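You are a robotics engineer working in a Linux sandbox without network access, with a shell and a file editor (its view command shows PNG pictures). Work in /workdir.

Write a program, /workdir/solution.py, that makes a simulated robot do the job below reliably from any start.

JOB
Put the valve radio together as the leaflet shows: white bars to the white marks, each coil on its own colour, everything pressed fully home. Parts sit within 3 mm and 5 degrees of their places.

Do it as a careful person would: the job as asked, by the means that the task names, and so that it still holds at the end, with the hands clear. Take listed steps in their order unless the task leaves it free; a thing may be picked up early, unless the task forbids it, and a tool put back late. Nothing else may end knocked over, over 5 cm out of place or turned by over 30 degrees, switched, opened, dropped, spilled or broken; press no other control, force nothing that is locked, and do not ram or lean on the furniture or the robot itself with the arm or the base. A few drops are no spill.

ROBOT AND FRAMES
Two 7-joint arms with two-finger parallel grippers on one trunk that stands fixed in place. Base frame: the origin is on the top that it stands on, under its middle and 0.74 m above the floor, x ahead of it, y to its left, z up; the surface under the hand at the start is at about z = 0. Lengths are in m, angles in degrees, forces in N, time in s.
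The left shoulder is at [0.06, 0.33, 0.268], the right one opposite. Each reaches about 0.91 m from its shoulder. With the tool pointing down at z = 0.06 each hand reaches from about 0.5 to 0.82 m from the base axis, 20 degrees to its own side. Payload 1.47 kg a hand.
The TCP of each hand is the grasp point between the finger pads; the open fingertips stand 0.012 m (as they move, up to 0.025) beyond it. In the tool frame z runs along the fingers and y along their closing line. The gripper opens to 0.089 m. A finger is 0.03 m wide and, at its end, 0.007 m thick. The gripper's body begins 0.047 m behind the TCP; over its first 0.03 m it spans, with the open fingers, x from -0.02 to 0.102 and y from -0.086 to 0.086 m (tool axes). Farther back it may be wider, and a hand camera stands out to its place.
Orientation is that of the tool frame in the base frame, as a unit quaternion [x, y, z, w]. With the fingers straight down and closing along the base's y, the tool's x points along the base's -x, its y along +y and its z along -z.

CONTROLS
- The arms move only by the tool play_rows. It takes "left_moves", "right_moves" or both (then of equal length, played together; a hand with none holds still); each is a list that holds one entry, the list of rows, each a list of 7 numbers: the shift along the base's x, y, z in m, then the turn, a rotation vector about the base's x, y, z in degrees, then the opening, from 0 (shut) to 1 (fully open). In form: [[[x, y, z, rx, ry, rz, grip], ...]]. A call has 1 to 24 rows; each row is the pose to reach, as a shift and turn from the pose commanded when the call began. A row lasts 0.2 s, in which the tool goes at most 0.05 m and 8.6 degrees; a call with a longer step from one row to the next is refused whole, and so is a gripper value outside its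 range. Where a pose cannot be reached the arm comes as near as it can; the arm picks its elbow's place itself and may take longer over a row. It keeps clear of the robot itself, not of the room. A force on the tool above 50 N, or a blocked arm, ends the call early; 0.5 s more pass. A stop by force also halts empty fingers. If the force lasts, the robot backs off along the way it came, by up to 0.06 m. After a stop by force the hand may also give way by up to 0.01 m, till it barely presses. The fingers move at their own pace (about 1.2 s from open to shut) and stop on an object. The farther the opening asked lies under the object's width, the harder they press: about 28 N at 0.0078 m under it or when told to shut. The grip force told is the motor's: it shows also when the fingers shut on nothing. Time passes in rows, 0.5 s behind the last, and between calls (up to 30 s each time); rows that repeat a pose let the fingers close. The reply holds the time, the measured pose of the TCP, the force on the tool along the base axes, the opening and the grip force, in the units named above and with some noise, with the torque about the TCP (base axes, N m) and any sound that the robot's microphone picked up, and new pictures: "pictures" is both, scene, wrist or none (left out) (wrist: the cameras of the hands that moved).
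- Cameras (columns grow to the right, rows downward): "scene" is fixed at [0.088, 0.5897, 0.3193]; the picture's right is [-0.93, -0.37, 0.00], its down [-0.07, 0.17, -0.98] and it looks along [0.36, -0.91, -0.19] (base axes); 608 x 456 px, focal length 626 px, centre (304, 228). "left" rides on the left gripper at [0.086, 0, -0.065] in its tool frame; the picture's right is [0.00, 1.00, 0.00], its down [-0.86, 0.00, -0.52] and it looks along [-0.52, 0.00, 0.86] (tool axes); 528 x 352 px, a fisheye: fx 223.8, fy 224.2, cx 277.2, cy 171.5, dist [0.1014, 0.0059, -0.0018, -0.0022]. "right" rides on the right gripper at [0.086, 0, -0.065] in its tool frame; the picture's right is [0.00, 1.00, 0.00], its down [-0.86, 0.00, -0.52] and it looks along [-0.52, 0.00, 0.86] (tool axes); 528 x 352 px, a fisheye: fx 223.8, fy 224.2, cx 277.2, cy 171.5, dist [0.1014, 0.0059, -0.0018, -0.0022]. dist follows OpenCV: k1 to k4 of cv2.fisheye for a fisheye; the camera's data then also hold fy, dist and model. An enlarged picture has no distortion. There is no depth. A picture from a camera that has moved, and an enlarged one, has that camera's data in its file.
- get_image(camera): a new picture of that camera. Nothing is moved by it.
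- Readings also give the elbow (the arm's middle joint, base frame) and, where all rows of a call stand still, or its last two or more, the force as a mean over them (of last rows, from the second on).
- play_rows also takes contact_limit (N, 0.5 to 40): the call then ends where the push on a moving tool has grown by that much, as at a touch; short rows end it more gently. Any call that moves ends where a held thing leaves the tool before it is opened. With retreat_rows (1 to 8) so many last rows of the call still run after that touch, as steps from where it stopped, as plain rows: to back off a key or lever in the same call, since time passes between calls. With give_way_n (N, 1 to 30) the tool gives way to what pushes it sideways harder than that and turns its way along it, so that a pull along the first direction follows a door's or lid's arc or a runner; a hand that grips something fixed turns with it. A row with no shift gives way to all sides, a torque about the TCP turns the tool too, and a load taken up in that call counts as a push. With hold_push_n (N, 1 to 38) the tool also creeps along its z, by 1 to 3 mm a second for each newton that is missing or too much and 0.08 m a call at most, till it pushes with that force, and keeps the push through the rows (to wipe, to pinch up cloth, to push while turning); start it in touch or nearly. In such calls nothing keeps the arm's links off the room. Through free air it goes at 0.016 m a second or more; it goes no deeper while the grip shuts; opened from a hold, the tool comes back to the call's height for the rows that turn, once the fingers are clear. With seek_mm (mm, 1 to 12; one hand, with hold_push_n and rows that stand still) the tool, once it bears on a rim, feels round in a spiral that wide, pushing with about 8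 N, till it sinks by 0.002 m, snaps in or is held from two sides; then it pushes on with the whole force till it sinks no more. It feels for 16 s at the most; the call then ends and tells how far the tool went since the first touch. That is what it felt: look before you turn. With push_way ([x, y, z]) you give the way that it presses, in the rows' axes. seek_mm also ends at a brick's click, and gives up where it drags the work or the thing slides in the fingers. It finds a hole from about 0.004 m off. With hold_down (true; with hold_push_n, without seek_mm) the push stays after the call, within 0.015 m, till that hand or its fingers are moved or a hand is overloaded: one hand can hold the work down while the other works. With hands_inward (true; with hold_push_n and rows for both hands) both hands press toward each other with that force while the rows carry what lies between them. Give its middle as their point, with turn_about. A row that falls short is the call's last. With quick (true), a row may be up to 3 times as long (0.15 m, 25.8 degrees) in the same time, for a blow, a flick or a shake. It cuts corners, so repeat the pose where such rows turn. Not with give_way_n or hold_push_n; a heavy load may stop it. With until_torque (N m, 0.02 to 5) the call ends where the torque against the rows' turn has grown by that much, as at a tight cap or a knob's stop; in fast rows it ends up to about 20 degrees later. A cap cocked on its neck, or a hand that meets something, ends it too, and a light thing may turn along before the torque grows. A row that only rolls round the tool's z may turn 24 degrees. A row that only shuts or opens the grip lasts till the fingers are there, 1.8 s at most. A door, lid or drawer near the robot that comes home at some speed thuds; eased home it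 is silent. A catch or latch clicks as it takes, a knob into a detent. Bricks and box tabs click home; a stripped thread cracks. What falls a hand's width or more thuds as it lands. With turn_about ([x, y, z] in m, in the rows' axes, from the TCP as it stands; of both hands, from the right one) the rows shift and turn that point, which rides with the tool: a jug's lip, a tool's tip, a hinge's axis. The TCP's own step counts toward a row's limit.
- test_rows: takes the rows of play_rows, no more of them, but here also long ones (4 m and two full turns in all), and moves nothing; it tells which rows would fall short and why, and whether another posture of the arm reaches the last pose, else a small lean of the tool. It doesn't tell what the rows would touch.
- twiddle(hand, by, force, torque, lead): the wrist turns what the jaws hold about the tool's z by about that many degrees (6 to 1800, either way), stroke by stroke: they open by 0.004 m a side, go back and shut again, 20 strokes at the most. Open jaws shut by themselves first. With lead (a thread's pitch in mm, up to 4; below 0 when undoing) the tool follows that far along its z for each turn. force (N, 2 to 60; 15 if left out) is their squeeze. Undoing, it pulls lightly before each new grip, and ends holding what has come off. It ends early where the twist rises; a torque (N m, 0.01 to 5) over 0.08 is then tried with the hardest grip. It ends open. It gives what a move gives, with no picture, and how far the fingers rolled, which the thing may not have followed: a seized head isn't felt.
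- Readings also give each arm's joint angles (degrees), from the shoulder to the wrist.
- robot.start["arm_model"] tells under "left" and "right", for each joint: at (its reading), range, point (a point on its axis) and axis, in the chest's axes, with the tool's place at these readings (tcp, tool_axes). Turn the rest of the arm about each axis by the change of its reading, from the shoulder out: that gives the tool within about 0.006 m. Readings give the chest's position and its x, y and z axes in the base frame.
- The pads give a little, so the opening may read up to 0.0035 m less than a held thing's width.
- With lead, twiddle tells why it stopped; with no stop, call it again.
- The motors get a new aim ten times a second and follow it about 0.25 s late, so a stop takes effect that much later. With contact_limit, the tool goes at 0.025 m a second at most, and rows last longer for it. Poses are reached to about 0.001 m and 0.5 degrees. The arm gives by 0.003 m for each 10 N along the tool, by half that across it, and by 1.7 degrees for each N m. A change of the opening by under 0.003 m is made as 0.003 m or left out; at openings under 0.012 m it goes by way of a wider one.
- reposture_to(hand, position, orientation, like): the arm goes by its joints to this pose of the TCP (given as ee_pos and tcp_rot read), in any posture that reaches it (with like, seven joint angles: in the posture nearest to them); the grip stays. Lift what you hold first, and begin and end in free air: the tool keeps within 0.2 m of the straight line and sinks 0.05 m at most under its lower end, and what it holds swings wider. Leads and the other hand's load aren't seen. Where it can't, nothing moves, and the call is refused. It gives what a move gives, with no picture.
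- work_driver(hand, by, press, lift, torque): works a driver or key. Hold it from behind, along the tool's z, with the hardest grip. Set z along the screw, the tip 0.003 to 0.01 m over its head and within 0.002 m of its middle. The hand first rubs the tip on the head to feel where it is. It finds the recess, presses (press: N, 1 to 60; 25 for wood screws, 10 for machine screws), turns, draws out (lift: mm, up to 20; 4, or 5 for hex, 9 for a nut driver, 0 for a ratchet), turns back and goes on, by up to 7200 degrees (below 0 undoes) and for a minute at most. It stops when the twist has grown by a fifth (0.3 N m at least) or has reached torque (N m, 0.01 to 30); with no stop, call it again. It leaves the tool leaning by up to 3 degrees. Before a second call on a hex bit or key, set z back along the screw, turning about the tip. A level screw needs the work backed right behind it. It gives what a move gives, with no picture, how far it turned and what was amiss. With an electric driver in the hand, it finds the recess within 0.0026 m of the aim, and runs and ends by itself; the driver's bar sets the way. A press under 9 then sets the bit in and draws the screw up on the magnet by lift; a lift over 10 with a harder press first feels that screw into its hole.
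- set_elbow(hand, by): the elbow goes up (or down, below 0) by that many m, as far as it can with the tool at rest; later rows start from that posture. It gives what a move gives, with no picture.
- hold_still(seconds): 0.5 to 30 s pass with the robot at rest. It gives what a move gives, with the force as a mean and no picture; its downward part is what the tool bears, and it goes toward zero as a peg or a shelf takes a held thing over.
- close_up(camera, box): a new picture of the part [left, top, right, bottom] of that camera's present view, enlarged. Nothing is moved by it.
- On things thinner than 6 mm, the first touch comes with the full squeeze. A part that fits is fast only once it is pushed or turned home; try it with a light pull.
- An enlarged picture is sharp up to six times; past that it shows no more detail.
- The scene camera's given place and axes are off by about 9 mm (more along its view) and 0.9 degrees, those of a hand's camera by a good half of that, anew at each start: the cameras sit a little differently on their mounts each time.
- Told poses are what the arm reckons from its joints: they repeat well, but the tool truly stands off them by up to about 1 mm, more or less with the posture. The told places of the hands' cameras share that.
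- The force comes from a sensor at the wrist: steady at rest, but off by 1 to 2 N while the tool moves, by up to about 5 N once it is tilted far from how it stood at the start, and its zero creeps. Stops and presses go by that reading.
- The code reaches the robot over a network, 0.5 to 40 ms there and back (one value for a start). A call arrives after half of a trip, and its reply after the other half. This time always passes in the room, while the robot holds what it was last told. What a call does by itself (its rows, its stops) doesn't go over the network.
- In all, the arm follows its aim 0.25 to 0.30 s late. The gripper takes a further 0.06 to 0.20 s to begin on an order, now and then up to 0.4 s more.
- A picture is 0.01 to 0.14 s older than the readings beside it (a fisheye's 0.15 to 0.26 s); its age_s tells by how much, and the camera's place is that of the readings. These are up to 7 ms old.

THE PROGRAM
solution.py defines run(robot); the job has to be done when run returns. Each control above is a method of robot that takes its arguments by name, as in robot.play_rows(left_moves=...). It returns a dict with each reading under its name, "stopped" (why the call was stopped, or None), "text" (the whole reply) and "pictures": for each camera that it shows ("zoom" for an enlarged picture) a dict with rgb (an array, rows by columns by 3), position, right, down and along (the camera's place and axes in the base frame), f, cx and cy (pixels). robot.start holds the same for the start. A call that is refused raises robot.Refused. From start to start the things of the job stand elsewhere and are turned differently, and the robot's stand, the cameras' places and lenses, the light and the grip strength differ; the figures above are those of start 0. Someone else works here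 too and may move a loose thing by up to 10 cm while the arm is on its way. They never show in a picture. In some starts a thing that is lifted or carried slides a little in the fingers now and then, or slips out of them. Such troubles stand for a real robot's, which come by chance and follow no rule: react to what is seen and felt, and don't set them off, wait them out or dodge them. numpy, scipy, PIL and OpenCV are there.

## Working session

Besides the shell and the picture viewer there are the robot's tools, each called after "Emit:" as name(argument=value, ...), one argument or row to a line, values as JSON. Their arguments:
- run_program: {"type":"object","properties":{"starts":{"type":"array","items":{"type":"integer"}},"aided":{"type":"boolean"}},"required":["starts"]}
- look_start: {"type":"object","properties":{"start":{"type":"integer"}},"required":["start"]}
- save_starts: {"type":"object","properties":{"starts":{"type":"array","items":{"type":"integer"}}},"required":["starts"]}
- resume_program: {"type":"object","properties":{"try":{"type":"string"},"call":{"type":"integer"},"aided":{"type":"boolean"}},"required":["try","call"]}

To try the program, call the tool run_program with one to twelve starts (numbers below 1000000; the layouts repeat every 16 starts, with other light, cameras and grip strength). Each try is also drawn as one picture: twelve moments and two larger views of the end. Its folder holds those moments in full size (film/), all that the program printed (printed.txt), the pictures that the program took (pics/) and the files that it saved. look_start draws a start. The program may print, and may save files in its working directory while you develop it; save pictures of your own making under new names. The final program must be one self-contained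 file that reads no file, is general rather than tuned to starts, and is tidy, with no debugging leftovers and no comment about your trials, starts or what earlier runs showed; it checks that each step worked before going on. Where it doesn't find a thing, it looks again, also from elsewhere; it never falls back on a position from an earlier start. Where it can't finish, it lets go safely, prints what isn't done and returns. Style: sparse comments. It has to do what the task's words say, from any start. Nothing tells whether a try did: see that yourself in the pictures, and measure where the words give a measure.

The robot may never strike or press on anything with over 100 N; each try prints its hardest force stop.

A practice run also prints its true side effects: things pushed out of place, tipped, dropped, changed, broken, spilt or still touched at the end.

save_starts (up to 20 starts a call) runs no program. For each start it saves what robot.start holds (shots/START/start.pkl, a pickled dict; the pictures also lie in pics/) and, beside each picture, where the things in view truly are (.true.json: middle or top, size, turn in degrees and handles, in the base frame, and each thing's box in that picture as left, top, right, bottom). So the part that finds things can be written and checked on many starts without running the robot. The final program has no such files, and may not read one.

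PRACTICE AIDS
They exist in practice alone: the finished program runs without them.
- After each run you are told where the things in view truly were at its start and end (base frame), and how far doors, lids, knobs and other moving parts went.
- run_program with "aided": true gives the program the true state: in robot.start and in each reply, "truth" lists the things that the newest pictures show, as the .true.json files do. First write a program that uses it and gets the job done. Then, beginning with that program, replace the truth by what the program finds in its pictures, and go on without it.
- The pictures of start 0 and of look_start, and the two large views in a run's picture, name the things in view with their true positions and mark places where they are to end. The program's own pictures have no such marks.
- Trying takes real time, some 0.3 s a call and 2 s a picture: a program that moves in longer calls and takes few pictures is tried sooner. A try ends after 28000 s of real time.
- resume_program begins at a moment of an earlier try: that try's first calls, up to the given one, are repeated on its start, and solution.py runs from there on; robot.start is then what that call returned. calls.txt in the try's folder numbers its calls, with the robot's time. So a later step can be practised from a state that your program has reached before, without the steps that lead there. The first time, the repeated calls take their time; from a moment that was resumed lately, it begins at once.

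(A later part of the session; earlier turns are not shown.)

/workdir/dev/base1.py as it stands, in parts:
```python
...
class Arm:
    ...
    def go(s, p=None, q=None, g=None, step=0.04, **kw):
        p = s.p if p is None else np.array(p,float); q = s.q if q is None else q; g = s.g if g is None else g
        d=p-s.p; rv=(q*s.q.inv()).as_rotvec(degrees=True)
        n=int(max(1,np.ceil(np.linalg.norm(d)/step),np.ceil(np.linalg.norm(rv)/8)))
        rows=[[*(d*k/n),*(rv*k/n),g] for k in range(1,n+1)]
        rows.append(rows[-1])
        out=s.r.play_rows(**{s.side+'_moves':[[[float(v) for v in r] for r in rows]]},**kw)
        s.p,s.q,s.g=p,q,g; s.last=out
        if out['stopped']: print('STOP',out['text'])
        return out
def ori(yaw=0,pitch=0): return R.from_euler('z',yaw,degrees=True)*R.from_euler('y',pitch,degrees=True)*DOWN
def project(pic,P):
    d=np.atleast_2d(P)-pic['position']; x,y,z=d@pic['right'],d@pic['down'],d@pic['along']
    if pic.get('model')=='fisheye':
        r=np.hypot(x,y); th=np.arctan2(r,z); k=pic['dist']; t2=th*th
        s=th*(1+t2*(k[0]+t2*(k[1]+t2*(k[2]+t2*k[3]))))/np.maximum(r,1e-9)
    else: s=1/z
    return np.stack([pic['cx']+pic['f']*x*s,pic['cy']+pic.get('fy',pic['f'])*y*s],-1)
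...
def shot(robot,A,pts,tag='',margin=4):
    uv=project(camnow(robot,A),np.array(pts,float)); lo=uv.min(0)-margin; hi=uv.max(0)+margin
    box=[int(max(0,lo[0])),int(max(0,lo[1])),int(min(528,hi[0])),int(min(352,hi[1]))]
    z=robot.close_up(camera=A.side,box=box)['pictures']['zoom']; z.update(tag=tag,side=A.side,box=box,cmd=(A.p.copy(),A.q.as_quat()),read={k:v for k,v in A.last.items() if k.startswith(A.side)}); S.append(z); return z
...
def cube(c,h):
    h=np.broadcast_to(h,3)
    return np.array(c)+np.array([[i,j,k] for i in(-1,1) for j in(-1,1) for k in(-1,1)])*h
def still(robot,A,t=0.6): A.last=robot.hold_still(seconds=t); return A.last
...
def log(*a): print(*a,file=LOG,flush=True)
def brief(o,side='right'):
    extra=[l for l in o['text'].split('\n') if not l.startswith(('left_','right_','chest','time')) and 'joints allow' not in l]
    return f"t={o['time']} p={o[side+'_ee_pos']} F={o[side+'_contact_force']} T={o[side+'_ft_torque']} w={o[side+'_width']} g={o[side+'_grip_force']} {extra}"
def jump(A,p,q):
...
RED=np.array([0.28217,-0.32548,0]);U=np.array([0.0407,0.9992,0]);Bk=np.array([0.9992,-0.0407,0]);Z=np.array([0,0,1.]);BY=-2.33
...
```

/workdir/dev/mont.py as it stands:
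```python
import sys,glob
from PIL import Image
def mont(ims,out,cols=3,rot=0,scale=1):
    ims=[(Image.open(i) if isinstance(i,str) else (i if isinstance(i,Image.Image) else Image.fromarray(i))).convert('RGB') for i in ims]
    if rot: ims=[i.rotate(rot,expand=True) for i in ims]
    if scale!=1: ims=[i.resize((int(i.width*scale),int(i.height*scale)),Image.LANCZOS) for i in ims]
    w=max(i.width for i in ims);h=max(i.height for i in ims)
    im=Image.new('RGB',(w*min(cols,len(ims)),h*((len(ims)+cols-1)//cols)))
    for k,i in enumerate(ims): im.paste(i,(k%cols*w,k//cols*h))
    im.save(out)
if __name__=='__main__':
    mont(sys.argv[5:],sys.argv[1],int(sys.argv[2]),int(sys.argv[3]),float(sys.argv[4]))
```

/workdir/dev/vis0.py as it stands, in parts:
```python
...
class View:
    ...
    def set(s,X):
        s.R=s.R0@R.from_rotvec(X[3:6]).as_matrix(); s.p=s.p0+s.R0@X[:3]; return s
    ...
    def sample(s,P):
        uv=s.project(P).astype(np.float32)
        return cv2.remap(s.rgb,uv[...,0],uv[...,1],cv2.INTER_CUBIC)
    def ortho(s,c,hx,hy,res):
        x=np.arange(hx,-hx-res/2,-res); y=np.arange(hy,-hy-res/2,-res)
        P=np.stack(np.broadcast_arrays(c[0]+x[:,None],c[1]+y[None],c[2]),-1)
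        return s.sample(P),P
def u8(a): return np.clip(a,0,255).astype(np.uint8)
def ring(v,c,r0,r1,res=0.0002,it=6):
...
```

```bash
cd /workdir; D=$(ls -d runs/* | tail -1); cat $D/log.txt
```

```text
jump [ 0.3057 -0.0655  0.146 ] [  60.    5.   -2.  125.    0.   50. -122.] [ 0.  0. -0. -0. -0. -0.  0.] t=1.4 p=[0.3052, -0.0659, 0.1459] F=[-0.1, -0.4, -0.3] T=[0.06, -0.02, -0.01] w=0.0888 g=0.0 []
jump [ 0.35   -0.0655  0.1634] [  41.   21.    5.  100.   16.   77. -140.] [-2. -0.  2.  0. -1. -0.  0.] t=3.8 p=[0.3498, -0.0653, 0.1637] F=[-0.1, -0.2, -0.4] T=[0.0, 0.02, -0.01] w=0.0888 g=0.1 []
jump [ 0.3184 -0.093   0.1631] [ 63.   9.  -4. 117.   1.  54. -42.] [-2. -0.  2.  0. -0. -0.  0.] t=7.7 p=[0.319, -0.0932, 0.1637] F=[0.1, -0.1, -0.7] T=[0.01, 0.02, -0.01] w=0.0888 g=0.0 []
jump [ 0.3233 -0.0282  0.1606] [ 46. -10.   4. 147.  47.  27. -80.] [-0. -0.  0.  0.  0. -0.  0.] t=10.5 p=[0.3229, -0.0276, 0.1604] F=[0.3, 0.0, -0.5] T=[-0.03, 0.04, -0.03] w=0.0888 g=0.1 []
jump [ 0.3475 -0.0795  0.1631] [ 61.  10.  -6. 116.   1.  54.  24.] [-3. -0.  3. -0. -0.  0.  0.] t=14.5 p=[0.3478, -0.0798, 0.1639] F=[0.7, -0.1, -0.2] T=[0.01, 0.11, 0.0] w=0.0888 g=0.1 []
jump [0.36 0.03 0.21] [100. -56. -76. 159.   2.  11. 108.] [-0.  1.  1. -0.  5.  0. -4.] t=18.3 p=[0.36, 0.03, 0.2098] F=[0.4, -0.1, -0.7] T=[-0.09, 0.02, -0.05] w=0.0888 g=0.0 []
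jump [ 0.36 -0.13  0.15] [ 35. -15.  -1. 146.  -0.  49. -56.] [-1. -0.  1.  0.  0. -0. -0.] t=23.1 p=[0.3601, -0.1297, 0.15] F=[0.0, -0.6, 0.0] T=[0.09, 0.01, 0.0] w=0.0888 g=0.1 []
1 t=26.0 p=[0.3602, -0.1298, 0.1502] F=[0.1, -0.7, 0.0] T=[0.1, 0.01, 0.0] w=0.0888 g=0.0 []
jump [ 0.36 -0.13  0.15] [ 35. -15.  -1. 146.  -0.  49.  34.] [-4.  0.  4.  0.  1. -0. -1.] t=28.6 p=[0.3603, -0.1298, 0.1498] F=[-0.1, -0.5, 0.0] T=[0.07, -0.01, 0.0] w=0.0888 g=0.0 []
1 t=31.6 p=[0.3603, -0.1297, 0.1498] F=[-0.1, -0.4, 0.0] T=[0.06, -0.02, 0.0] w=0.0888 g=0.0 []
0.6 t=35.2 p=[0.3603, -0.1297, 0.1498] F=[0.0, -0.5, -0.1] T=[0.08, 0.0, 0.0] w=0.0528 g=0.0 []
0.3 t=38.8 p=[0.3603, -0.1297, 0.1498] F=[-0.1, -0.5, 0.0] T=[0.07, -0.01, 0.0] w=0.0268 g=0.0 []
0 t=42.4 p=[0.3603, -0.1297, 0.1498] F=[-0.1, -0.5, 0.0] T=[0.08, -0.02, 0.0] w=0.0 g=22.5 []
jump [ 0.3466 -0.2661  0.2   ] [ 11. -34.   2. 152.   1.  62. -76.] [ 1. -0. -1.  0. -1. -0.  0.] t=47.2 p=[0.3469, -0.2662, 0.1999] F=[-0.1, 0.0, -0.1] T=[0.0, -0.01, -0.01] w=0.0452 g=0.1 []
v1 t=50.7 p=[0.3468, -0.2665, 0.0832] F=[-0.1, -0.6, 0.4] T=[0.1, -0.01, 0.0] w=0.0452 g=0.1 []
grip t=53.4 p=[0.3465, -0.2657, 0.0836] F=[-0.2, -0.3, 0.3] T=[0.04, -0.05, 0.0] w=0.0328 g=27.8 []
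lift t=55.2 p=[0.3465, -0.2663, 0.103] F=[-0.2, -0.2, -0.3] T=[0.03, -0.02, 0.0] w=0.0328 g=28.3 []
back t=72.5 p=[0.347, -0.2662, 0.0834] F=[-0.2, -0.5, 0.2] T=[0.06, -0.05, -0.01] w=0.0328 g=28.0 []
big t=81.0 p=[0.3438, -0.3278, 0.1001] F=[-0.1, -0.4, 0.5] T=[0.07, -0.02, 0.0] w=0.0548 g=0.1 []
grip t=83.7 p=[0.3439, -0.3278, 0.1002] F=[-0.2, -0.5, 0.8] T=[0.07, -0.01, 0.0] w=0.042 g=27.8 []
lift t=85.5 p=[0.344, -0.3278, 0.1201] F=[-0.3, -0.4, -0.4] T=[0.07, -0.05, -0.01] w=0.042 g=27.5 []
back t=102.9 p=[0.3437, -0.3278, 0.1003] F=[-0.5, -0.3, -0.1] T=[0.03, -0.07, -0.01] w=0.0416 g=26.6 []
red t=111.2 p=[0.2834, -0.3257, 0.0924] F=[-0.4, -0.1, 0.9] T=[0.02, -0.07, 0.0] w=0.042 g=0.0 ["stopped in row 1 (right hand): the force on the tool changed by as much as was asked; the commanded pose now lies on the row's line, as far along as the tool got"]
grip t=113.9 p=[0.2818, -0.3255, 0.0925] F=[-0.3, 0.0, 0.1] T=[0.0, -0.06, 0.0] w=0.03 g=27.9 []
lift t=115.6 p=[0.2823, -0.3255, 0.1124] F=[-0.3, -0.3, -0.4] T=[0.04, -0.05, -0.01] w=0.03 g=27.9 []
back t=132.9 p=[0.2827, -0.3252, 0.0922] F=[-0.3, -0.4, 0.8] T=[0.03, -0.07, -0.01] w=0.0296 g=27.9 ["stopped in row 4 (right hand): the force on the tool changed by as much as was asked; the commanded pose now lies on the row's line, as far along as the tool got"]
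plug t=141.5 p=[0.2864, -0.2629, 0.0632] F=[-0.8, -0.2, 1.4] T=[0.02, -0.16, -0.02] w=0.0296 g=0.0 ["stopped in row 1 (right hand): the force on the tool changed by as much as was asked; the commanded pose now lies on the row's line, as far along as the tool got"]
grip t=144.2 p=[0.2872, -0.2623, 0.0666] F=[-0.4, 0.0, 8.5] T=[-0.01, -0.44, -0.01] w=0.0 g=22.5 []
lift t=146.0 p=[0.285, -0.2633, 0.0823] F=[-0.5, -0.1, -0.2] T=[0.01, -0.08, -0.01] w=0.0 g=22.8 []
back t=161.6 p=[0.285, -0.2634, 0.0633] F=[-0.1, -0.1, 0.8] T=[0.04, -0.04, 0.0] w=0.0 g=21.7 ["stopped in row 5 (right hand): the force on the tool changed by as much as was asked; the commanded pose now lies on the row's line, as far along as the tool got"]
xtal t=171.1 p=[0.2823, -0.39, 0.0636] F=[-0.9, 0.2, 1.5] T=[-0.03, -0.16, 0.0] w=0.0248 g=0.4 ["stopped in row 2 (right hand): the force on the tool changed by as much as was asked; the commanded pose now lies on the row's line, as far along as the tool got"]
grip t=173.8 p=[0.2817, -0.3897, 0.0639] F=[-3.7, 0.2, 3.2] T=[0.06, 0.03, 0.01] w=0.0124 g=28.0 []
lift t=175.4 p=[0.2823, -0.3901, 0.0832] F=[-0.3, -0.6, 0.0] T=[0.09, -0.04, -0.01] w=0.0124 g=27.3 []
back t=193.7 p=[0.28, -0.3895, 0.068] F=[-0.2, -0.6, 1.0] T=[0.08, -0.06, 0.0] w=0.012 g=27.6 ["stopped in row 6 (right hand): the force on the tool changed by as much as was asked; the commanded pose now lies on the row's line, as far along as the tool got"]
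can t=203.6 p=[0.4157, -0.367, 0.0752] F=[-0.3, -0.7, 0.3] T=[0.1, -0.05, 0.0] w=0.056 g=0.1 []
grip t=206.2 p=[0.4158, -0.367, 0.0753] F=[-0.2, -0.6, 0.8] T=[0.08, -0.05, 0.0] w=0.0456 g=26.6 []
lift t=208.0 p=[0.4155, -0.3679, 0.0952] F=[-0.3, -0.6, -0.2] T=[0.09, -0.05, 0.0] w=0.0456 g=27.0 []
back t=224.5 p=[0.4158, -0.3669, 0.0808] F=[-0.6, -0.1, 1.2] T=[0.01, 0.01, 0.0] w=0.0456 g=26.6 ["stopped in row 7 (right hand): the force on the tool changed by as much as was asked; the commanded pose now lies on the row's line, as far along as the tool got"]
ck t=234.6 p=[0.4144, -0.2358, 0.0285] F=[-0.3, -0.1, 0.4] T=[0.02, -0.04, 0.0] w=0.0356 g=0.0 []
grip t=237.3 p=[0.4144, -0.2358, 0.0286] F=[0.0, -0.1, 0.8] T=[0.01, -0.01, 0.0] w=0.0236 g=27.6 []
lift t=238.9 p=[0.4148, -0.2356, 0.049] F=[0.1, -0.7, 0.0] T=[0.11, 0.01, -0.01] w=0.0236 g=27.8 []
back t=254.3 p=[0.4146, -0.236, 0.0286] F=[0.0, -0.2, 0.6] T=[0.04, 0.0, 0.0] w=0.0236 g=27.9 []
```

```bash
cd /workdir; sed -i "s/if out\['stopped'\]: print('STOP',out\['text'\])/pass/" dev/base0.py dev/base1.py
cat >> dev/vis0.py <<'EOF'
HOLES=np.array([[x+a,y+b,z] for x,y,z in [(55,104,45),(55,38,45),(55,-28,45),(55,-98,45),(0,96,50),(0,19,50)] for a,b in ((6,4.5),(6,-4.5),(-5,6.5),(-5,-6.5))]+[[0,-42.75,45],[0,-55.25,45],[0,-99,45],[0,-109,45]])/1000+[0,0,0.0002]
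def calib(Ss,C=np.array([0.323,-0.065,0])):
    V=[View(z) for z in Ss]; obs=[]
    for i,v in enumerate(V):
        im,P=v.ortho(C+[0,0,0.046],0.105,0.155,0.0005); g=im.mean(-1); d=cv2.GaussianBlur(g,(0,0),4)-cv2.GaussianBlur(g,(0,0),2.5); d=cv2.dilate(d,np.ones((5,5)))
        sc=sum(np.roll(d,(int(round(h[0]/.0005)),int(round(h[1]/.0005))),(0,1)) for h in HOLES)[180:241,280:341]; r,c=np.unravel_index(sc.argmax(),sc.shape); off=np.array([30-r,30-c,0])*.0005
        for j,h in enumerate(HOLES):
            c,t=ring(v,C+h+off,0.0005,0.0045)
            if t<0.06: obs.append((i,j,*v.project(c)))
    obs=np.array(obs); I=obs[:,0].astype(int);J=obs[:,1].astype(int)
    def res(p):
        N=p[12:].reshape(-1,6);out=[];H=R.from_rotvec(p[9:12]).apply(HOLES)+C+p[6:9]
        for i,v in enumerate(V):
            v.set(p[:6]); v.p=v.p+N[i,:3]; v.R=R.from_rotvec(N[i,3:]).as_matrix()@v.R
            out.append(((v.project(H[J[I==i]])-obs[I==i,2:4])/0.1).ravel())
        return np.concatenate(out+[(N/[2e-4,2e-4,2e-4,4e-4,4e-4,4e-4]).ravel()])
    p=least_squares(res,np.zeros(12+6*len(V)),loss='soft_l1',x_scale='jac').x
    print(len(obs),p[:3]*1e3,np.degrees(p[3:6]),p[6:9]*1e3,np.degrees(p[9:12])); return p[:6]
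def plane(v,c,a,b,ha,hb,res,grid=0.01,gain=1.5):
    s=np.arange(-ha,ha,res); t=np.arange(hb,-hb,-res); P=np.array(c)+s[None,:,None]*np.array(a)+t[:,None,None]*np.array(b)
    im=u8(255*(np.clip(v.sample(P),0,255)/255)**(1/gain)).copy(); o=im.copy()
    for k in range(-20,21):
        x=int(round((k*grid+ha)/res)); y=int(round((hb-k*grid)/res)); col=(255,0,0) if k==0 else (0,255,255)
        cv2.line(o,(x,0),(x,9999),col);cv2.line(o,(0,y),(9999,y),col); cv2.putText(im,str(int(k*grid*1000)),(0,y),0,0.35,(255,255,0))
    return u8(0.75*im+0.25*o)
EOF
python3 - <<'EOF'
import sys;sys.path.insert(0,'dev')
from vis0 import *
S=pickle.load(open('runs/006_start0/S.pkl','rb'))
XL=calib([z for z in S if z['tag']=='chassis']); pickle.dump(XL,open('dev/XL.pkl','wb'))
T={z['tag']:z for z in S}
ims=[plane(View(T[t],XL),[0.3603,-0.1297+dy,0.1498],[1,0,0],[0,0,1],0.1,0.14,0.0004,gain=2)[:430] for t,dy in (('grip -90 1',0.008),('grip -180 1',0),('grip -180 0',0))]
ims+=[plane(View(T[t],XL),[0.3603,-0.1297+0.008,0.2],[1,0,0],[0,0,1],0.1,0.1,0.0004,gain=2)[:430] for t in ('big',)]
mont(ims+[T['own 0.3']['rgb'],T['own 0']['rgb']],'v/a.png',3)
ims=[plane(View(T[t],XL),[0.3601,-0.1298,0.2-z],[1,0,0],[0,0,1],0.03,0.135,0.00017)[:800] for t,z in (('v1',0.0836),('v1 side',0.0836),('big',0.1002),('red',0.0925),('xtal side',0.0639),('can',0.0753))]
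mont(ims,'v/b.png',6)
EOF
```

```text
125 [ 0.196   0.6563 -4.5735] [-0.5858 -0.7213  0.2387] [ 0.1749 -0.6942  0.6432] [ 0.0825 -0.018  -0.0536]
```

View /workdir/v/a.png

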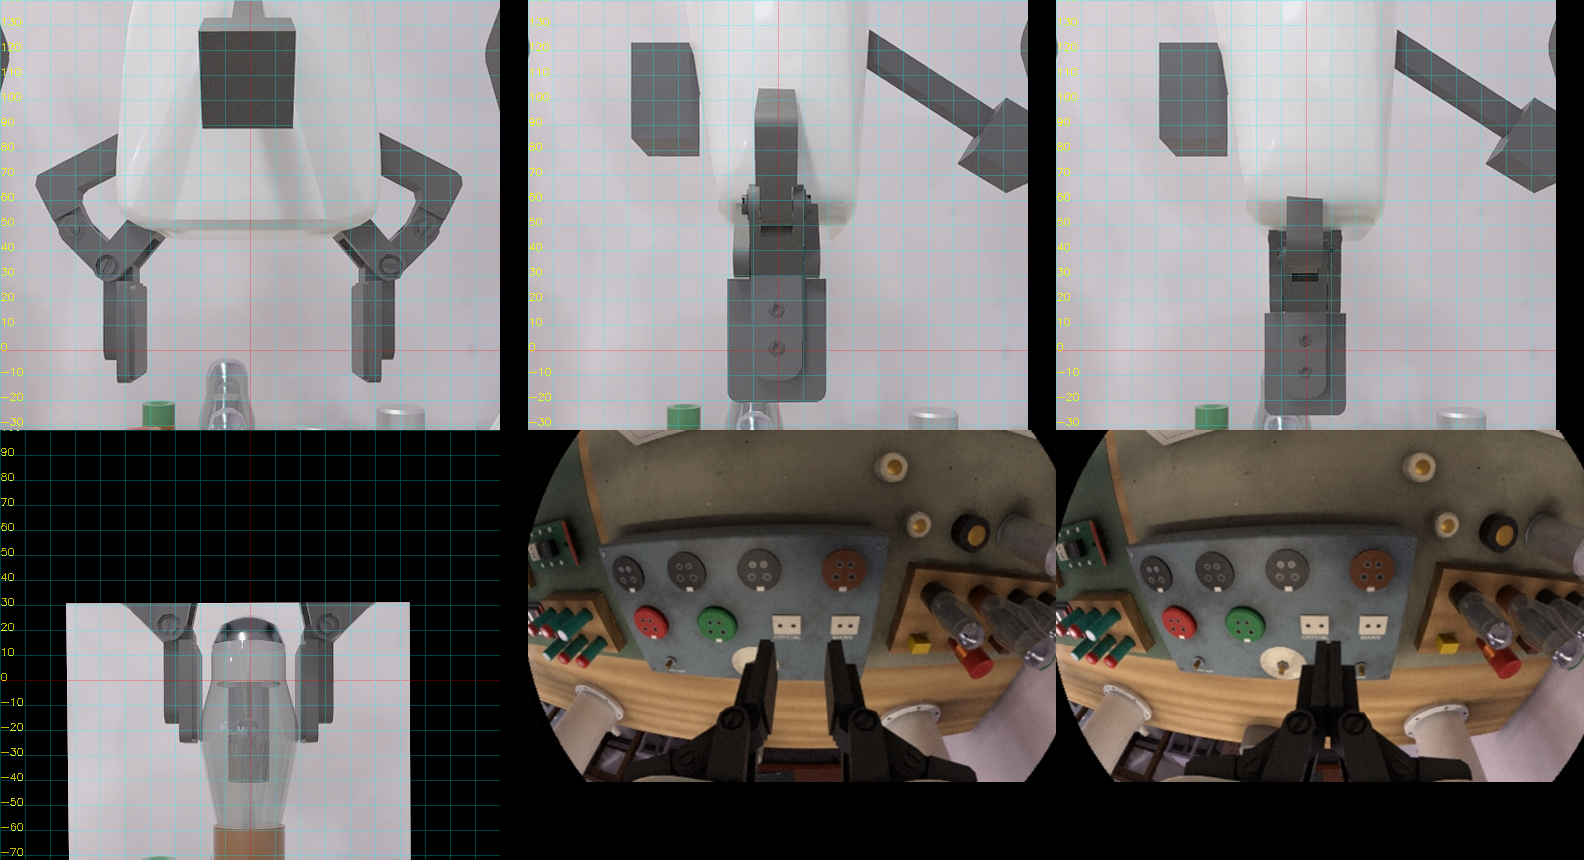

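View /workdir/v/b.png

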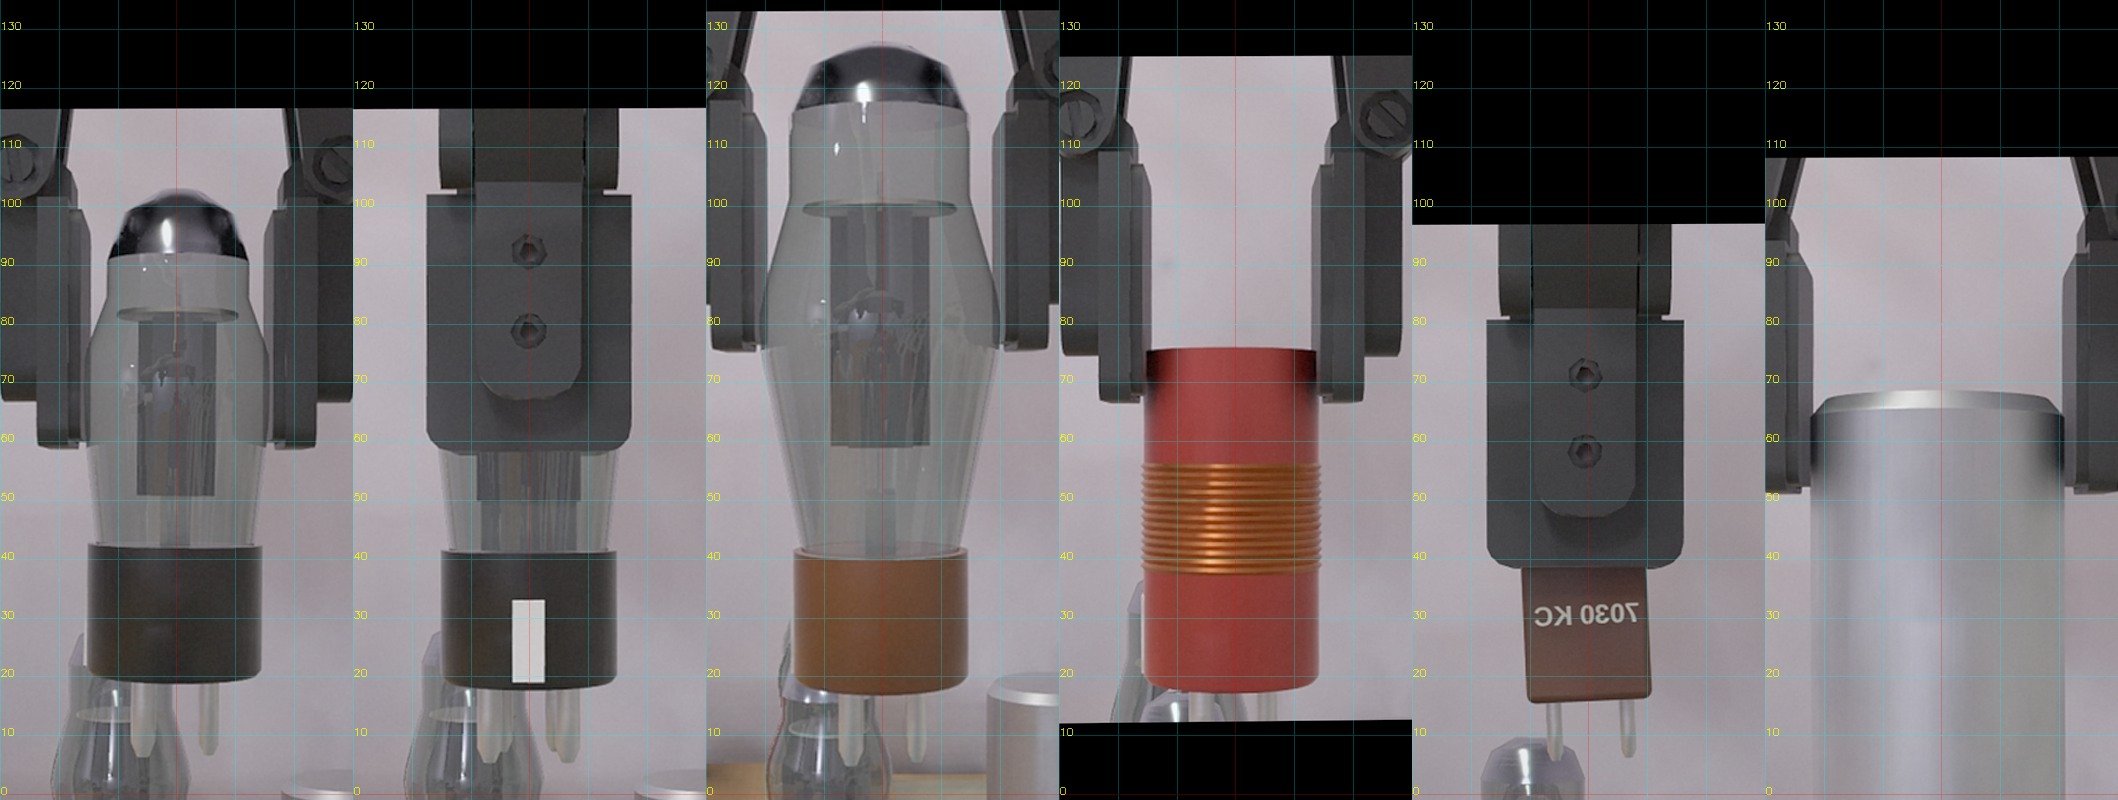

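```bash
cd /workdir; cp dev/base1.py solution.py; cat >> solution.py <<'EOF'
def run(robot):
  try:
    global VERB
    VERB=False
    L=Arm(robot,'left'); A=Arm(robot,'right')
    def limit(H,d):
        lo,hi=0,0.25;msg=''
        for _ in range(7):
            m=(lo+hi)/2
            t=robot.test_rows(**{H.side+'_moves':[[[0,0,float(d[2]),0,0,0,H.g]]+[[float(d[0]*m*k/4),float(d[1]*m*k/4),float(d[2]),0,0,0,H.g] for k in (1,2,3,4)]]})['text']
            if 'every' in t: lo=m
            else: hi=m;msg=t
        return round(float(H.p[0]-0.06-lo),3),msg[msg.find('('):]
    jump(A,[0.2,-0.35,0.6],ori(-90,0))
    L.go(g=0.35);A.go(g=0.35)
    for yaw in (0,90,180):
        jump(L,[0.33,-0.3,0.2],ori(yaw)); log('L',yaw,limit(L,[-1,-0.15,-0.14]))
    jump(L,[0.33,0.25,0.35],ori(90))
    for yaw,pitch in ((-90,0),(-180,0),(-180,-15),(-180,-30),(-180,-45),(-15,15),(-15,30),(-15,45),(-90,30),(-90,-30)):
        jump(A,[0.33,-0.33,0.22],ori(yaw,pitch)); log('R',yaw,pitch,limit(A,[-1,0,-0.16]))
    def push(n,rows=10,**kw):
        o=robot.play_rows(right_moves=[[[0,0,0,0,0,0,A.g]]*rows],hold_push_n=n,**kw); A.p=np.array(o['right_ee_pos']); return o
    for name,P,z,w,D,err,yaw in (('v1',RED+0.062*(U+Bk),0.08,0.045,[55,104,25],0,-90),('v2',RED+0.062*Bk-0.064*U,0.08,0.045,[55,38,25],1,-90),('v3',RED+0.062*Bk-0.124*U,0.08,0.045,[55,-28,25],2,-90),('big',RED+0.062*Bk,0.093,0.055,[55,-98,25],0,-90),('red',RED,0.08,0.04,[0,96,30],0,-20),('green',RED-0.124*U,0.08,0.04,[0,19,30],0.6,0),('can',np.array([0.4158,-0.3673,0]),0.075,0.056,[0,96,40],0,-20),('xtal',RED-0.064*U,0.061,0.028,[0,-49,25],0,0),('plug',RED+0.062*U,0.053,0.028,[0,-104,25],0,0),('ck',np.array([0.4148,-0.2358,0]),0.031,0.034,[-57,93,43],0,0),('bk',np.array([0.4108,-0.3012,0]),0.031,0.046,[-57,-11,43],0,-20)):
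        A.go(g=w/0.089); jump(A,P+0.27*Z,ori(yaw+BY))
        o=A.go(P+(z+0.06)*Z); o=A.go(P+z*Z,contact_limit=8); log(name,brief(o))
        if o['stopped']:
            A.p=np.array(o['right_ee_pos']); A.go(A.p+0.15*Z); continue
        A.go(g=0); still(robot,A); shot(robot,A,cube(A.p-(z/2-0.005)*Z,[0.022,0.022,z/2]),name+' held')
        o=A.go(P+(z+0.02)*Z,step=0.005); A.go(P+0.27*Z)
        T=C+np.array(D)/1000+[err/1000,0,z]
        jump(A,[T[0],T[1],0.27],ori(yaw)); A.go(T+(0.03 if name!='can' else 0.08)*Z); still(robot,A,1)
        shot(robot,A,cube(A.p-(z/2+0.01)*Z,[0.022,0.022,z/2+0.015]),name+' over')
        o=A.go(T-0.003*Z,contact_limit=6,step=0.004); A.p=np.array(o['right_ee_pos']); log(' touch',((A.p-T)*1e3).round(1),brief(o)[:130])
        if A.p[2]-T[2]>0.0115:
            o=push(20,rows=3,seek_mm=3); log(' seek',((A.p-T)*1e3).round(1),brief(o))
        for n in (12,22,36):
            o=push(n); log(' push',n,((A.p-T)*1e3).round(1),brief(o)[35:])
        A.go(g=w/0.089); A.go([T[0],T[1],0.27])
  finally:
    pickle.dump(S,open('S.pkl','wb'))
EOF
```

```text
(no output)
```

Emit:
run_program(
  starts=[0],
  aided=true,
)

```text
start 0: the program crashed; ended at 0 s after 1 calls; force stops 0; side effects: none; picture: runs/007_start0/film.png
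truly, at the start (base frame, m): radio chassis middle [0.323, -0.065, 0.028], turned -90.0 degrees; small valve middle [0.346, -0.267, 0.055], turned 88.0 degrees; small valve middle [0.341, -0.392, 0.055], turned 88.0 degrees; small valve middle [0.339, -0.452, 0.055], turned 88.0 degrees; big valve middle [0.344, -0.329, 0.068], turned 88.0 degrees; red coil middle [0.282, -0.326, 0.042], turned 88.0 degrees; green coil middle [0.277, -0.45, 0.042], turned 88.0 degrees; screening can middle [0.415, -0.368, 0.037], turned 90.0 degrees; screening can middle [0.497, -0.447, 0.037], turned 92.0 degrees; brown crystal middle [0.279, -0.39, 0.03], turned 88.0 degrees; yellow voltage plug middle [0.284, -0.264, 0.025], turned 88.0 degrees; small cream knob middle [0.414, -0.236, 0.01], turned 113.0 degrees; big black knob middle [0.41, -0.302, 0.01], turned 92.0 degrees; small cream knob middle [0.461, -0.205, 0.01], turned 63.0 degrees; leaflet middle [0.604, -0.177, 0.133], turned -86.0 degrees; teal cell middle [0.316, 0.158, 0.038], turned 10.0 degrees
truly, at the end (base frame, m): radio chassis middle [0.323, -0.065, 0.028], turned -90.0 degrees; small valve middle [0.346, -0.267, 0.055], turned 88.0 degrees; small valve middle [0.341, -0.392, 0.055], turned 88.0 degrees; small valve middle [0.339, -0.452, 0.055], turned 88.0 degrees; big valve middle [0.344, -0.329, 0.068], turned 88.0 degrees; red coil middle [0.282, -0.326, 0.042], turned 88.0 degrees; green coil middle [0.277, -0.45, 0.042], turned 88.0 degrees; screening can middle [0.415, -0.368, 0.037], turned 90.0 degrees; screening can middle [0.497, -0.447, 0.037], turned 92.0 degrees; brown crystal middle [0.279, -0.39, 0.03], turned 88.0 degrees; yellow voltage plug middle [0.284, -0.264, 0.025], turned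 88.0 degrees; small cream knob middle [0.414, -0.236, 0.01], turned 113.0 degrees; big black knob middle [0.41, -0.302, 0.01], turned 92.0 degrees; small cream knob middle [0.461, -0.205, 0.01], turned 63.0 degrees; leaflet middle [0.604, -0.177, 0.133], turned -86.0 degrees; teal cell middle [0.316, 0.158, 0.038], turned 10.0 degrees
Traceback (most recent call last):
  File "solution.py", line 109, in run
    jump(A,[0.2,-0.35,0.6],ori(-90,0))
    ~~~~^^^^^^^^^^^^^^^^^^^^^^^^^^^^^^
  File "solution.py", line 89, in jump
    o=A.r.reposture_to(hand=A.side,position=[float(v) for v in p],orientation=[float(v) for v in q.as_quat()],like=[float(v) for v in b])
Refused: it found no way there; nothing moved
```

```bash
cd /workdir; D=$(ls -d runs/* | tail -1); cat $D/log.txt | sed 's/T=\[[^]]*\]//'
```

```text
(no output)
```

```bash
cd /workdir; python3 - <<'EOF'
s=open('solution.py').read()
s=s.replace("    jump(A,[0.2,-0.35,0.6],ori(-90,0))\n","""    jump(L,[0.33,0.25,0.35],ori(90))
    for p,q in (([0.2,-0.35,0.6],ori(-90,0)),([0.4,-0.46,0.35],ori(90,0)),([0.4,-0.3,0.35],ori(10,0)),([0.344,-0.329,0.155],ori(20,0)),([0.4,-0.3,0.35],ori(180,0)),([0.2,-0.35,0.6],ori(-90,0))):
        try: jump(A,p,q); log('ok',p,brief(A.last))
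        except robot.Refused as e: log(p,e)
""")
s=s.replace("        jump(L,[0.33,-0.3,0.2],ori(yaw)); log('L',yaw,limit(L,[-1,-0.15,-0.14]))","        try: jump(L,[0.33,-0.3,0.2],ori(yaw)); log('L',yaw,limit(L,[-1,-0.15,-0.14]))\n        except robot.Refused as e: log(yaw,e)")
s=s.replace("        jump(A,[0.33,-0.33,0.22],ori(yaw,pitch)); log('R',yaw,pitch,limit(A,[-1,0,-0.16]))","        try: jump(A,[0.33,-0.33,0.22],ori(yaw,pitch)); log('R',yaw,pitch,limit(A,[-1,0,-0.16]))\n        except (robot.Refused,ValueError) as e: log(yaw,pitch,e)")
s=s.replace("([0.4,-0.46,0.35],ori(90,0)),","")
open('solution.py','w').write(s)
EOF
```

```text
(no output)
```

Emit:
run_program(
  starts=[0],
  aided=true,
)

```text
start 0: the program ran to its end; ended at 439 s after 304 calls; force stops 0; side effects: none; picture: runs/008_start0/film.png
truly, at the start (base frame, m): radio chassis middle [0.323, -0.065, 0.028], turned -90.0 degrees; small valve middle [0.346, -0.267, 0.055], turned 88.0 degrees; small valve middle [0.341, -0.392, 0.055], turned 88.0 degrees; small valve middle [0.339, -0.452, 0.055], turned 88.0 degrees; big valve middle [0.344, -0.329, 0.068], turned 88.0 degrees; red coil middle [0.282, -0.326, 0.042], turned 88.0 degrees; green coil middle [0.277, -0.45, 0.042], turned 88.0 degrees; screening can middle [0.415, -0.368, 0.037], turned 90.0 degrees; screening can middle [0.497, -0.447, 0.037], turned 92.0 degrees; brown crystal middle [0.279, -0.39, 0.03], turned 88.0 degrees; yellow voltage plug middle [0.284, -0.264, 0.025], turned 88.0 degrees; small cream knob middle [0.414, -0.236, 0.01], turned 113.0 degrees; big black knob middle [0.41, -0.302, 0.01], turned 92.0 degrees; small cream knob middle [0.461, -0.205, 0.01], turned 63.0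 degrees; leaflet middle [0.604, -0.177, 0.133], turned -86.0 degrees; teal cell middle [0.316, 0.158, 0.038], turned 10.0 degrees
truly, at the end (base frame, m): radio chassis middle [0.323, -0.065, 0.028], turned -90.0 degrees; small valve middle [0.379, 0.039, 0.086], turned 90.0 degrees; small valve middle [0.379, -0.027, 0.086], turned 90.0 degrees; small valve middle [0.378, -0.093, 0.086], turned 90.0 degrees; big valve middle [0.379, -0.164, 0.093], turned 90.0 degrees; red coil middle [0.323, 0.031, 0.076], turned 90.0 degrees; green coil middle [0.324, -0.046, 0.077], turned 90.0 degrees; screening can middle [0.323, 0.03, 0.079], turned 85.0 degrees; screening can middle [0.497, -0.447, 0.037], turned 92.0 degrees; brown crystal middle [0.323, -0.114, 0.059], turned 90.0 degrees; yellow voltage plug middle [0.323, -0.17, 0.05], turned 90.0 degrees; small cream knob middle [0.266, 0.027, 0.055], turned 115.0 degrees; big black knob middle [0.266, -0.077, 0.055], turned 95.0 degrees; small cream knob middle [0.461, -0.205, 0.01], turned 63.0 degrees; teal cell middle [0.316, 0.242, 0.038], turned -60.0 degrees; teal cell middle [0.316, 0.2, 0.038], turned 80.0 degrees
```

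```bash
cd /workdir; D=$(ls -d runs/* | tail -1); cat $D/log.txt | sed 's/T=\[[^]]*\]//'
```

```text
[0.2, -0.35, 0.6] it found no way there; nothing moved
ok [0.4, -0.3, 0.35] t=4.0 p=[0.3998, -0.2996, 0.3499] F=[0.0, -0.7, 0.1]  w=0.0888 g=0.1 []
ok [0.344, -0.329, 0.155] t=5.6 p=[0.3442, -0.329, 0.1547] F=[-0.2, -0.4, -0.1]  w=0.0888 g=0.1 []
ok [0.4, -0.3, 0.35] t=9.4 p=[0.3999, -0.3, 0.3504] F=[-0.1, -0.6, -0.1]  w=0.0888 g=0.1 []
[0.2, -0.35, 0.6] it found no way there; nothing moved
0 it found no way there; nothing moved
90 it found no way there; nothing moved
180 it found no way there; nothing moved
R -90 0 (0.163, '(row 5: joint 4 at its end (1 is at the shoulder); short by 0.006 m and 0.0 degrees; another posture of the arm reaches the last pose)')
R -180 0 (0.163, '(row 5: joint 4 at its end (1 is at the shoulder); short by 0.006 m and 0.0 degrees; another posture of the arm reaches the last pose)')
R -180 -15 (0.104, "(row 5: the arm would meet the robot's body; short by 0.004 m and 0.0 degrees; no clear posture reaches the last pose from here)")
R -180 -30 (0.106, "(row 5: the arm would meet the robot's body; short by 0.004 m and 0.0 degrees; no clear posture reaches the last pose from here)")
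R -180 -45 (0.11, "(row 5: the arm would meet the robot's body; short by 0.004 m and 0.0 degrees; no clear posture reaches the last pose from here; it does with the tool turned by [0.0, -30.0, 0.0] degrees about the base axes)")
R -15 15 (0.151, "(row 5: the arm would meet the robot's body; short by 0.004 m and 0.0 degrees; no clear posture reaches the last pose from here; it does with the tool turned by [-14.0, 4.0, 4.0] degrees about the base axes)")
R -15 30 (0.124, "(row 5: the arm would meet the robot's body; short by 0.005 m and 0.0 degrees; no clear posture reaches the last pose from here; it does with the tool turned by [-13.0, 3.0, 8.0] degrees about the base axes)")
R -15 45 (0.114, "(row 5: the arm would meet the robot's body; short by 0.005 m and 0.0 degrees; no clear posture reaches the last pose from here; it does with the tool turned by [-10.0, -8.0, 8.0] degrees about the base axes)")
R -90 30 (0.139, "(row 5: the arm would meet the robot's body; short by 0.019 m and 0.0 degrees; no clear posture reaches the last pose from here; it does with the tool turned by [0.0, 13.0, 8.0] degrees about the base axes)")
R -90 -30 (0.135, "(row 5: the arm would meet the robot's body; short by 0.004 m and 0.0 degrees; no clear posture reaches the last pose from here; it does with the tool turned by [0.0, 13.0, -8.0] degrees about the base axes)")
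v1 t=48.8 p=[0.3457, -0.2665, 0.08] F=[-0.2, -0.4, 0.3]  w=0.0448 g=0.0 []
 touch [0.2 0.2 8. ] t=63.5 p=[0.3785, 0.0387, 0.113] F=[-0.1, 0.4, -2.7]  w=0.0328 g=28.6 ["stopped in row 8 (right hand): the for
 push 12 [0.6 2.4 5.4] =[-4.3, -1.8, 12.1]  w=0.0328 g=28.4 []
 push 22 [1.  3.7 5.3] =[-6.8, -4.4, 23.2]  w=0.0328 g=27.5 []
 push 36 [1.7 5.2 0.5] -10.5, -6.8, 33.9]  w=0.0324 g=27.9 []
v2 t=82.8 p=[0.3418, -0.3924, 0.0802] F=[-0.3, -0.4, 0.1]  w=0.0448 g=0.2 []
 touch [-0.7  0.1 10.4] t=97.8 p=[0.3786, -0.0274, 0.1154] F=[-1.1, -0.9, 1.6]  w=0.0328 g=27.9 ["stopped in row 8 (right hand): the 
 push 12 [-0.3  2.   5.6] F=[-5.9, -1.6, 12.0]  w=0.0328 g=27.9 []
 push 22 [0.8 3.2 5.3]  F=[-7.5, -2.5, 21.8]  w=0.0324 g=28.2 []
 push 36 [1.5 4.1 2.1]  F=[-12.0, -7.6, 35.3]  w=0.0324 g=27.9 []
v3 t=117.4 p=[0.3389, -0.4515, 0.0801] F=[-0.2, -0.4, 0.1]  w=0.0448 g=0.0 []
 touch [ 0.9  0.3 13.3] t=132.0 p=[0.3812, -0.0932, 0.1183] F=[-0.6, -0.7, 0.9]  w=0.0328 g=28.2 ["stopped in row 7 (right hand): the 
 seek [-3.1  2.5  4.8] t=139.2 p=[0.3772, -0.091, 0.1098] F=[-0.2, -1.1, 1.6]  w=0.0328 g=28.2 ['the right tool went since the first touch: [-0.0039, 0.0019, -0.0085]', 'stopped in row 3 (right hand): it sank and bears again, or is held from two sides; the commanded pose is now the measured one']
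 push 12 [-2.5  3.1  4.7]  F=[-3.9, -3.5, 11.7]  w=0.0328 g=27.7 []
 push 22 [-1.6  4.3  4.4]  F=[-6.4, -4.5, 23.0]  w=0.0328 g=27.8 []
 push 36 [-0.4  5.3  0.4]  F=[-8.4, -6.9, 33.6]  w=0.0324 g=27.6 []
big t=158.3 p=[0.3444, -0.3276, 0.0935] F=[-0.5, -0.4, 0.1]  w=0.0548 g=0.0 []
 touch [ 0.3 -0.1 10.9] t=172.5 p=[0.3786, -0.1636, 0.1289] F=[-1.5, -1.0, 1.0]  w=0.0416 g=26.8 ["stopped in row 8 (right hand): the 
 push 12 [0.6 1.1 5.4]  F=[-3.6, -0.4, 10.2]  w=0.0416 g=27.5 []
 push 22 [0.7 0.6 0.5] F=[-9.5, -2.8, 22.6]  w=0.0416 g=27.3 ['heard: snap']
 push 36 [ 2.6  1.8 -1.8]  F=[-12.4, -4.7, 34.2]  w=0.0416 g=27.2 []
red t=192.3 p=[0.2817, -0.3252, 0.0806] F=[-0.3, -0.5, 0.0]  w=0.04 g=0.1 []
 touch [-0.4 -0.1 10.4] t=205.7 p=[0.3229, 0.0304, 0.1204] F=[-0.3, -1.2, -0.2]  w=0.03 g=28.2 ["stopped in row 8 (right hand): the for
 push 12 [-0.1  0.2  6.3] F=[-3.4, -5.2, 11.3]  w=0.03 g=27.6 []
 push 22 [0.4 1.2 4.9] F=[-5.3, -7.4, 22.1]  w=0.03 g=28.1 []
 push 36 [1.5 1.8 3.7] F=[-8.5, -12.3, 35.5]  w=0.0304 g=27.9 []
green t=228.3 p=[0.277, -0.4489, 0.0804] F=[-0.2, -0.3, 0.5]  w=0.04 g=0.1 []
 touch [ 0.   0.2 10.7] t=246.1 p=[0.3239, -0.0463, 0.1207] F=[-0.6, -0.8, 1.1]  w=0.03 g=28.2 ["stopped in row 8 (right hand): the fo
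 push 12 [0.6 0.5 6.4] F=[-4.2, -4.7, 11.8]  w=0.03 g=28.0 []
 push 22 [1.6 0.8 5.7]  F=[-5.7, -7.8, 21.7]  w=0.03 g=27.6 []
 push 36 [3.3 1.5 3.9] F=[-6.9, -11.3, 34.1]  w=0.0304 g=28.2 []
can t=265.8 p=[0.4156, -0.3673, 0.0755] F=[-0.4, -0.3, 0.2]  w=0.0556 g=0.1 []
 touch [-0.2  0.2  3.7] t=282.2 p=[0.3231, 0.0307, 0.1187] F=[0.1, -1.0, 0.9]  w=0.0448 g=26.8 ["stopped in row 21 (right hand): the f
 push 12 [0.3 0.6 3.5] F=[-3.5, -6.0, 13.3]  w=0.0448 g=27.0 []
 push 22 [ 1.6  1.2 -1.8] F=[-3.1, -7.2, 21.2]  w=0.0444 g=26.1 []
 push 36 [  1.5  -1.1 -43.9] F=[-5.0, -10.2, 21.7]  w=0.044 g=25.5 ['heard: snap']
xtal t=306.0 p=[0.2797, -0.3894, 0.0616] F=[-0.5, -0.2, 0.4]  w=0.0284 g=0.0 []
 touch [0.2 0.1 8.3] t=323.9 p=[0.3235, -0.1144, 0.0943] F=[-0.4, -1.4, 0.2]  w=0.0208 g=27.6 ["stopped in row 8 (right hand): the 
 push 12 [ 0.7 -0.1  6.1] F=[-4.9, -5.1, 12.9]  w=0.0208 g=27.9 []
 push 22 [0.8 0.5 5.2] F=[-6.6, -7.4, 21.3]  w=0.0208 g=27.6 []
 push 36 [3.1 0.8 3.5]  F=[-8.0, -10.1, 35.4]  w=0.0212 g=28.0 []
plug t=342.2 p=[0.2843, -0.2637, 0.0535] F=[-0.3, -0.4, 0.3]  w=0.028 g=0.1 []
 touch [ 0.2 -0.   8.7] t=355.0 p=[0.3235, -0.1695, 0.0867] F=[-0.2, -0.9, -0.5]  w=0.0208 g=28.2 ["stopped in row 8 (right hand): the
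 push 12 [ 0.5 -0.   6.2]  F=[-6.0, -4.4, 13.4]  w=0.0208 g=27.5 []
 push 22 [ 0.4 -0.1  0.5]  F=[-10.4, -7.3, 24.3]  w=0.0208 g=27.5 ['heard: snap']
 push 36 [ 1.1 -0.  -1. ] F=[-14.8, -9.9, 35.6]  w=0.0208 g=27.8 []
ck t=373.4 p=[0.4148, -0.2353, 0.0313] F=[-0.5, -0.8, -0.1]  w=0.034 g=0.0 []
 touch [ 0.6  0.2 12.6] t=388.3 p=[0.2669, 0.0277, 0.0866] F=[-0.4, -1.2, 0.5]  w=0.0236 g=27.8 ["stopped in row 7 (right hand): the f
 seek [ 1.  -0.3  2.3] t=392.2 p=[0.2673, 0.0272, 0.0763] F=[0.2, -1.3, 0.5]  w=0.0236 g=27.5 ['the right tool went since the first touch: [0.0003, -0.0008, -0.0104]', 'heard: snap', 'stopped in row 3 (right hand): it sank and bears again, or is held from two sides; the commanded pose is now the measured one']
 push 12 [ 1.1 -0.2  2.3] F=[-2.9, -6.5, 12.1]  w=0.0236 g=27.8 []
 push 22 [ 1.  -0.1  1.3] F=[-5.5, -11.1, 22.6]  w=0.0236 g=27.8 []
 push 36 [ 2.8  0.1 -6.6] F=[-7.6, -19.5, 37.5]  w=0.0236 g=28.1 ['heard: pop']
bk t=411.9 p=[0.4108, -0.3011, 0.0309] F=[-0.5, -0.9, 0.1]  w=0.046 g=0.0 []
 touch [ 0.3  0.1 12.4] t=425.3 p=[0.2666, -0.0764, 0.0864] F=[-0.8, -0.8, 0.7]  w=0.0376 g=27.9 ["stopped in row 7 (right hand): the 
 seek [-0.3 -0.6  2.4] t=428.1 p=[0.266, -0.0771, 0.0764] F=[0.3, 0.5, 0.4]  w=0.0376 g=28.1 ['the right tool went since the first touch: [-0.0004, -0.0007, -0.0101]', 'heard: snap', 'stopped in row 3 (right hand): it sank and bears again, or is held from two sides; the commanded pose is now the measured one']
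 push 12 [-0.3 -0.5  2.4] =[-4.2, -5.0, 13.9]  w=0.0376 g=28.1 []
 push 22 [-0.2 -0.5  2.4] F=[-6.6, -8.0, 21.7]  w=0.0376 g=28.2 []
 push 36 [ 0.7 -0.4 -2.8] F=[-9.9, -12.2, 33.6]  w=0.0376 g=27.6 []
```

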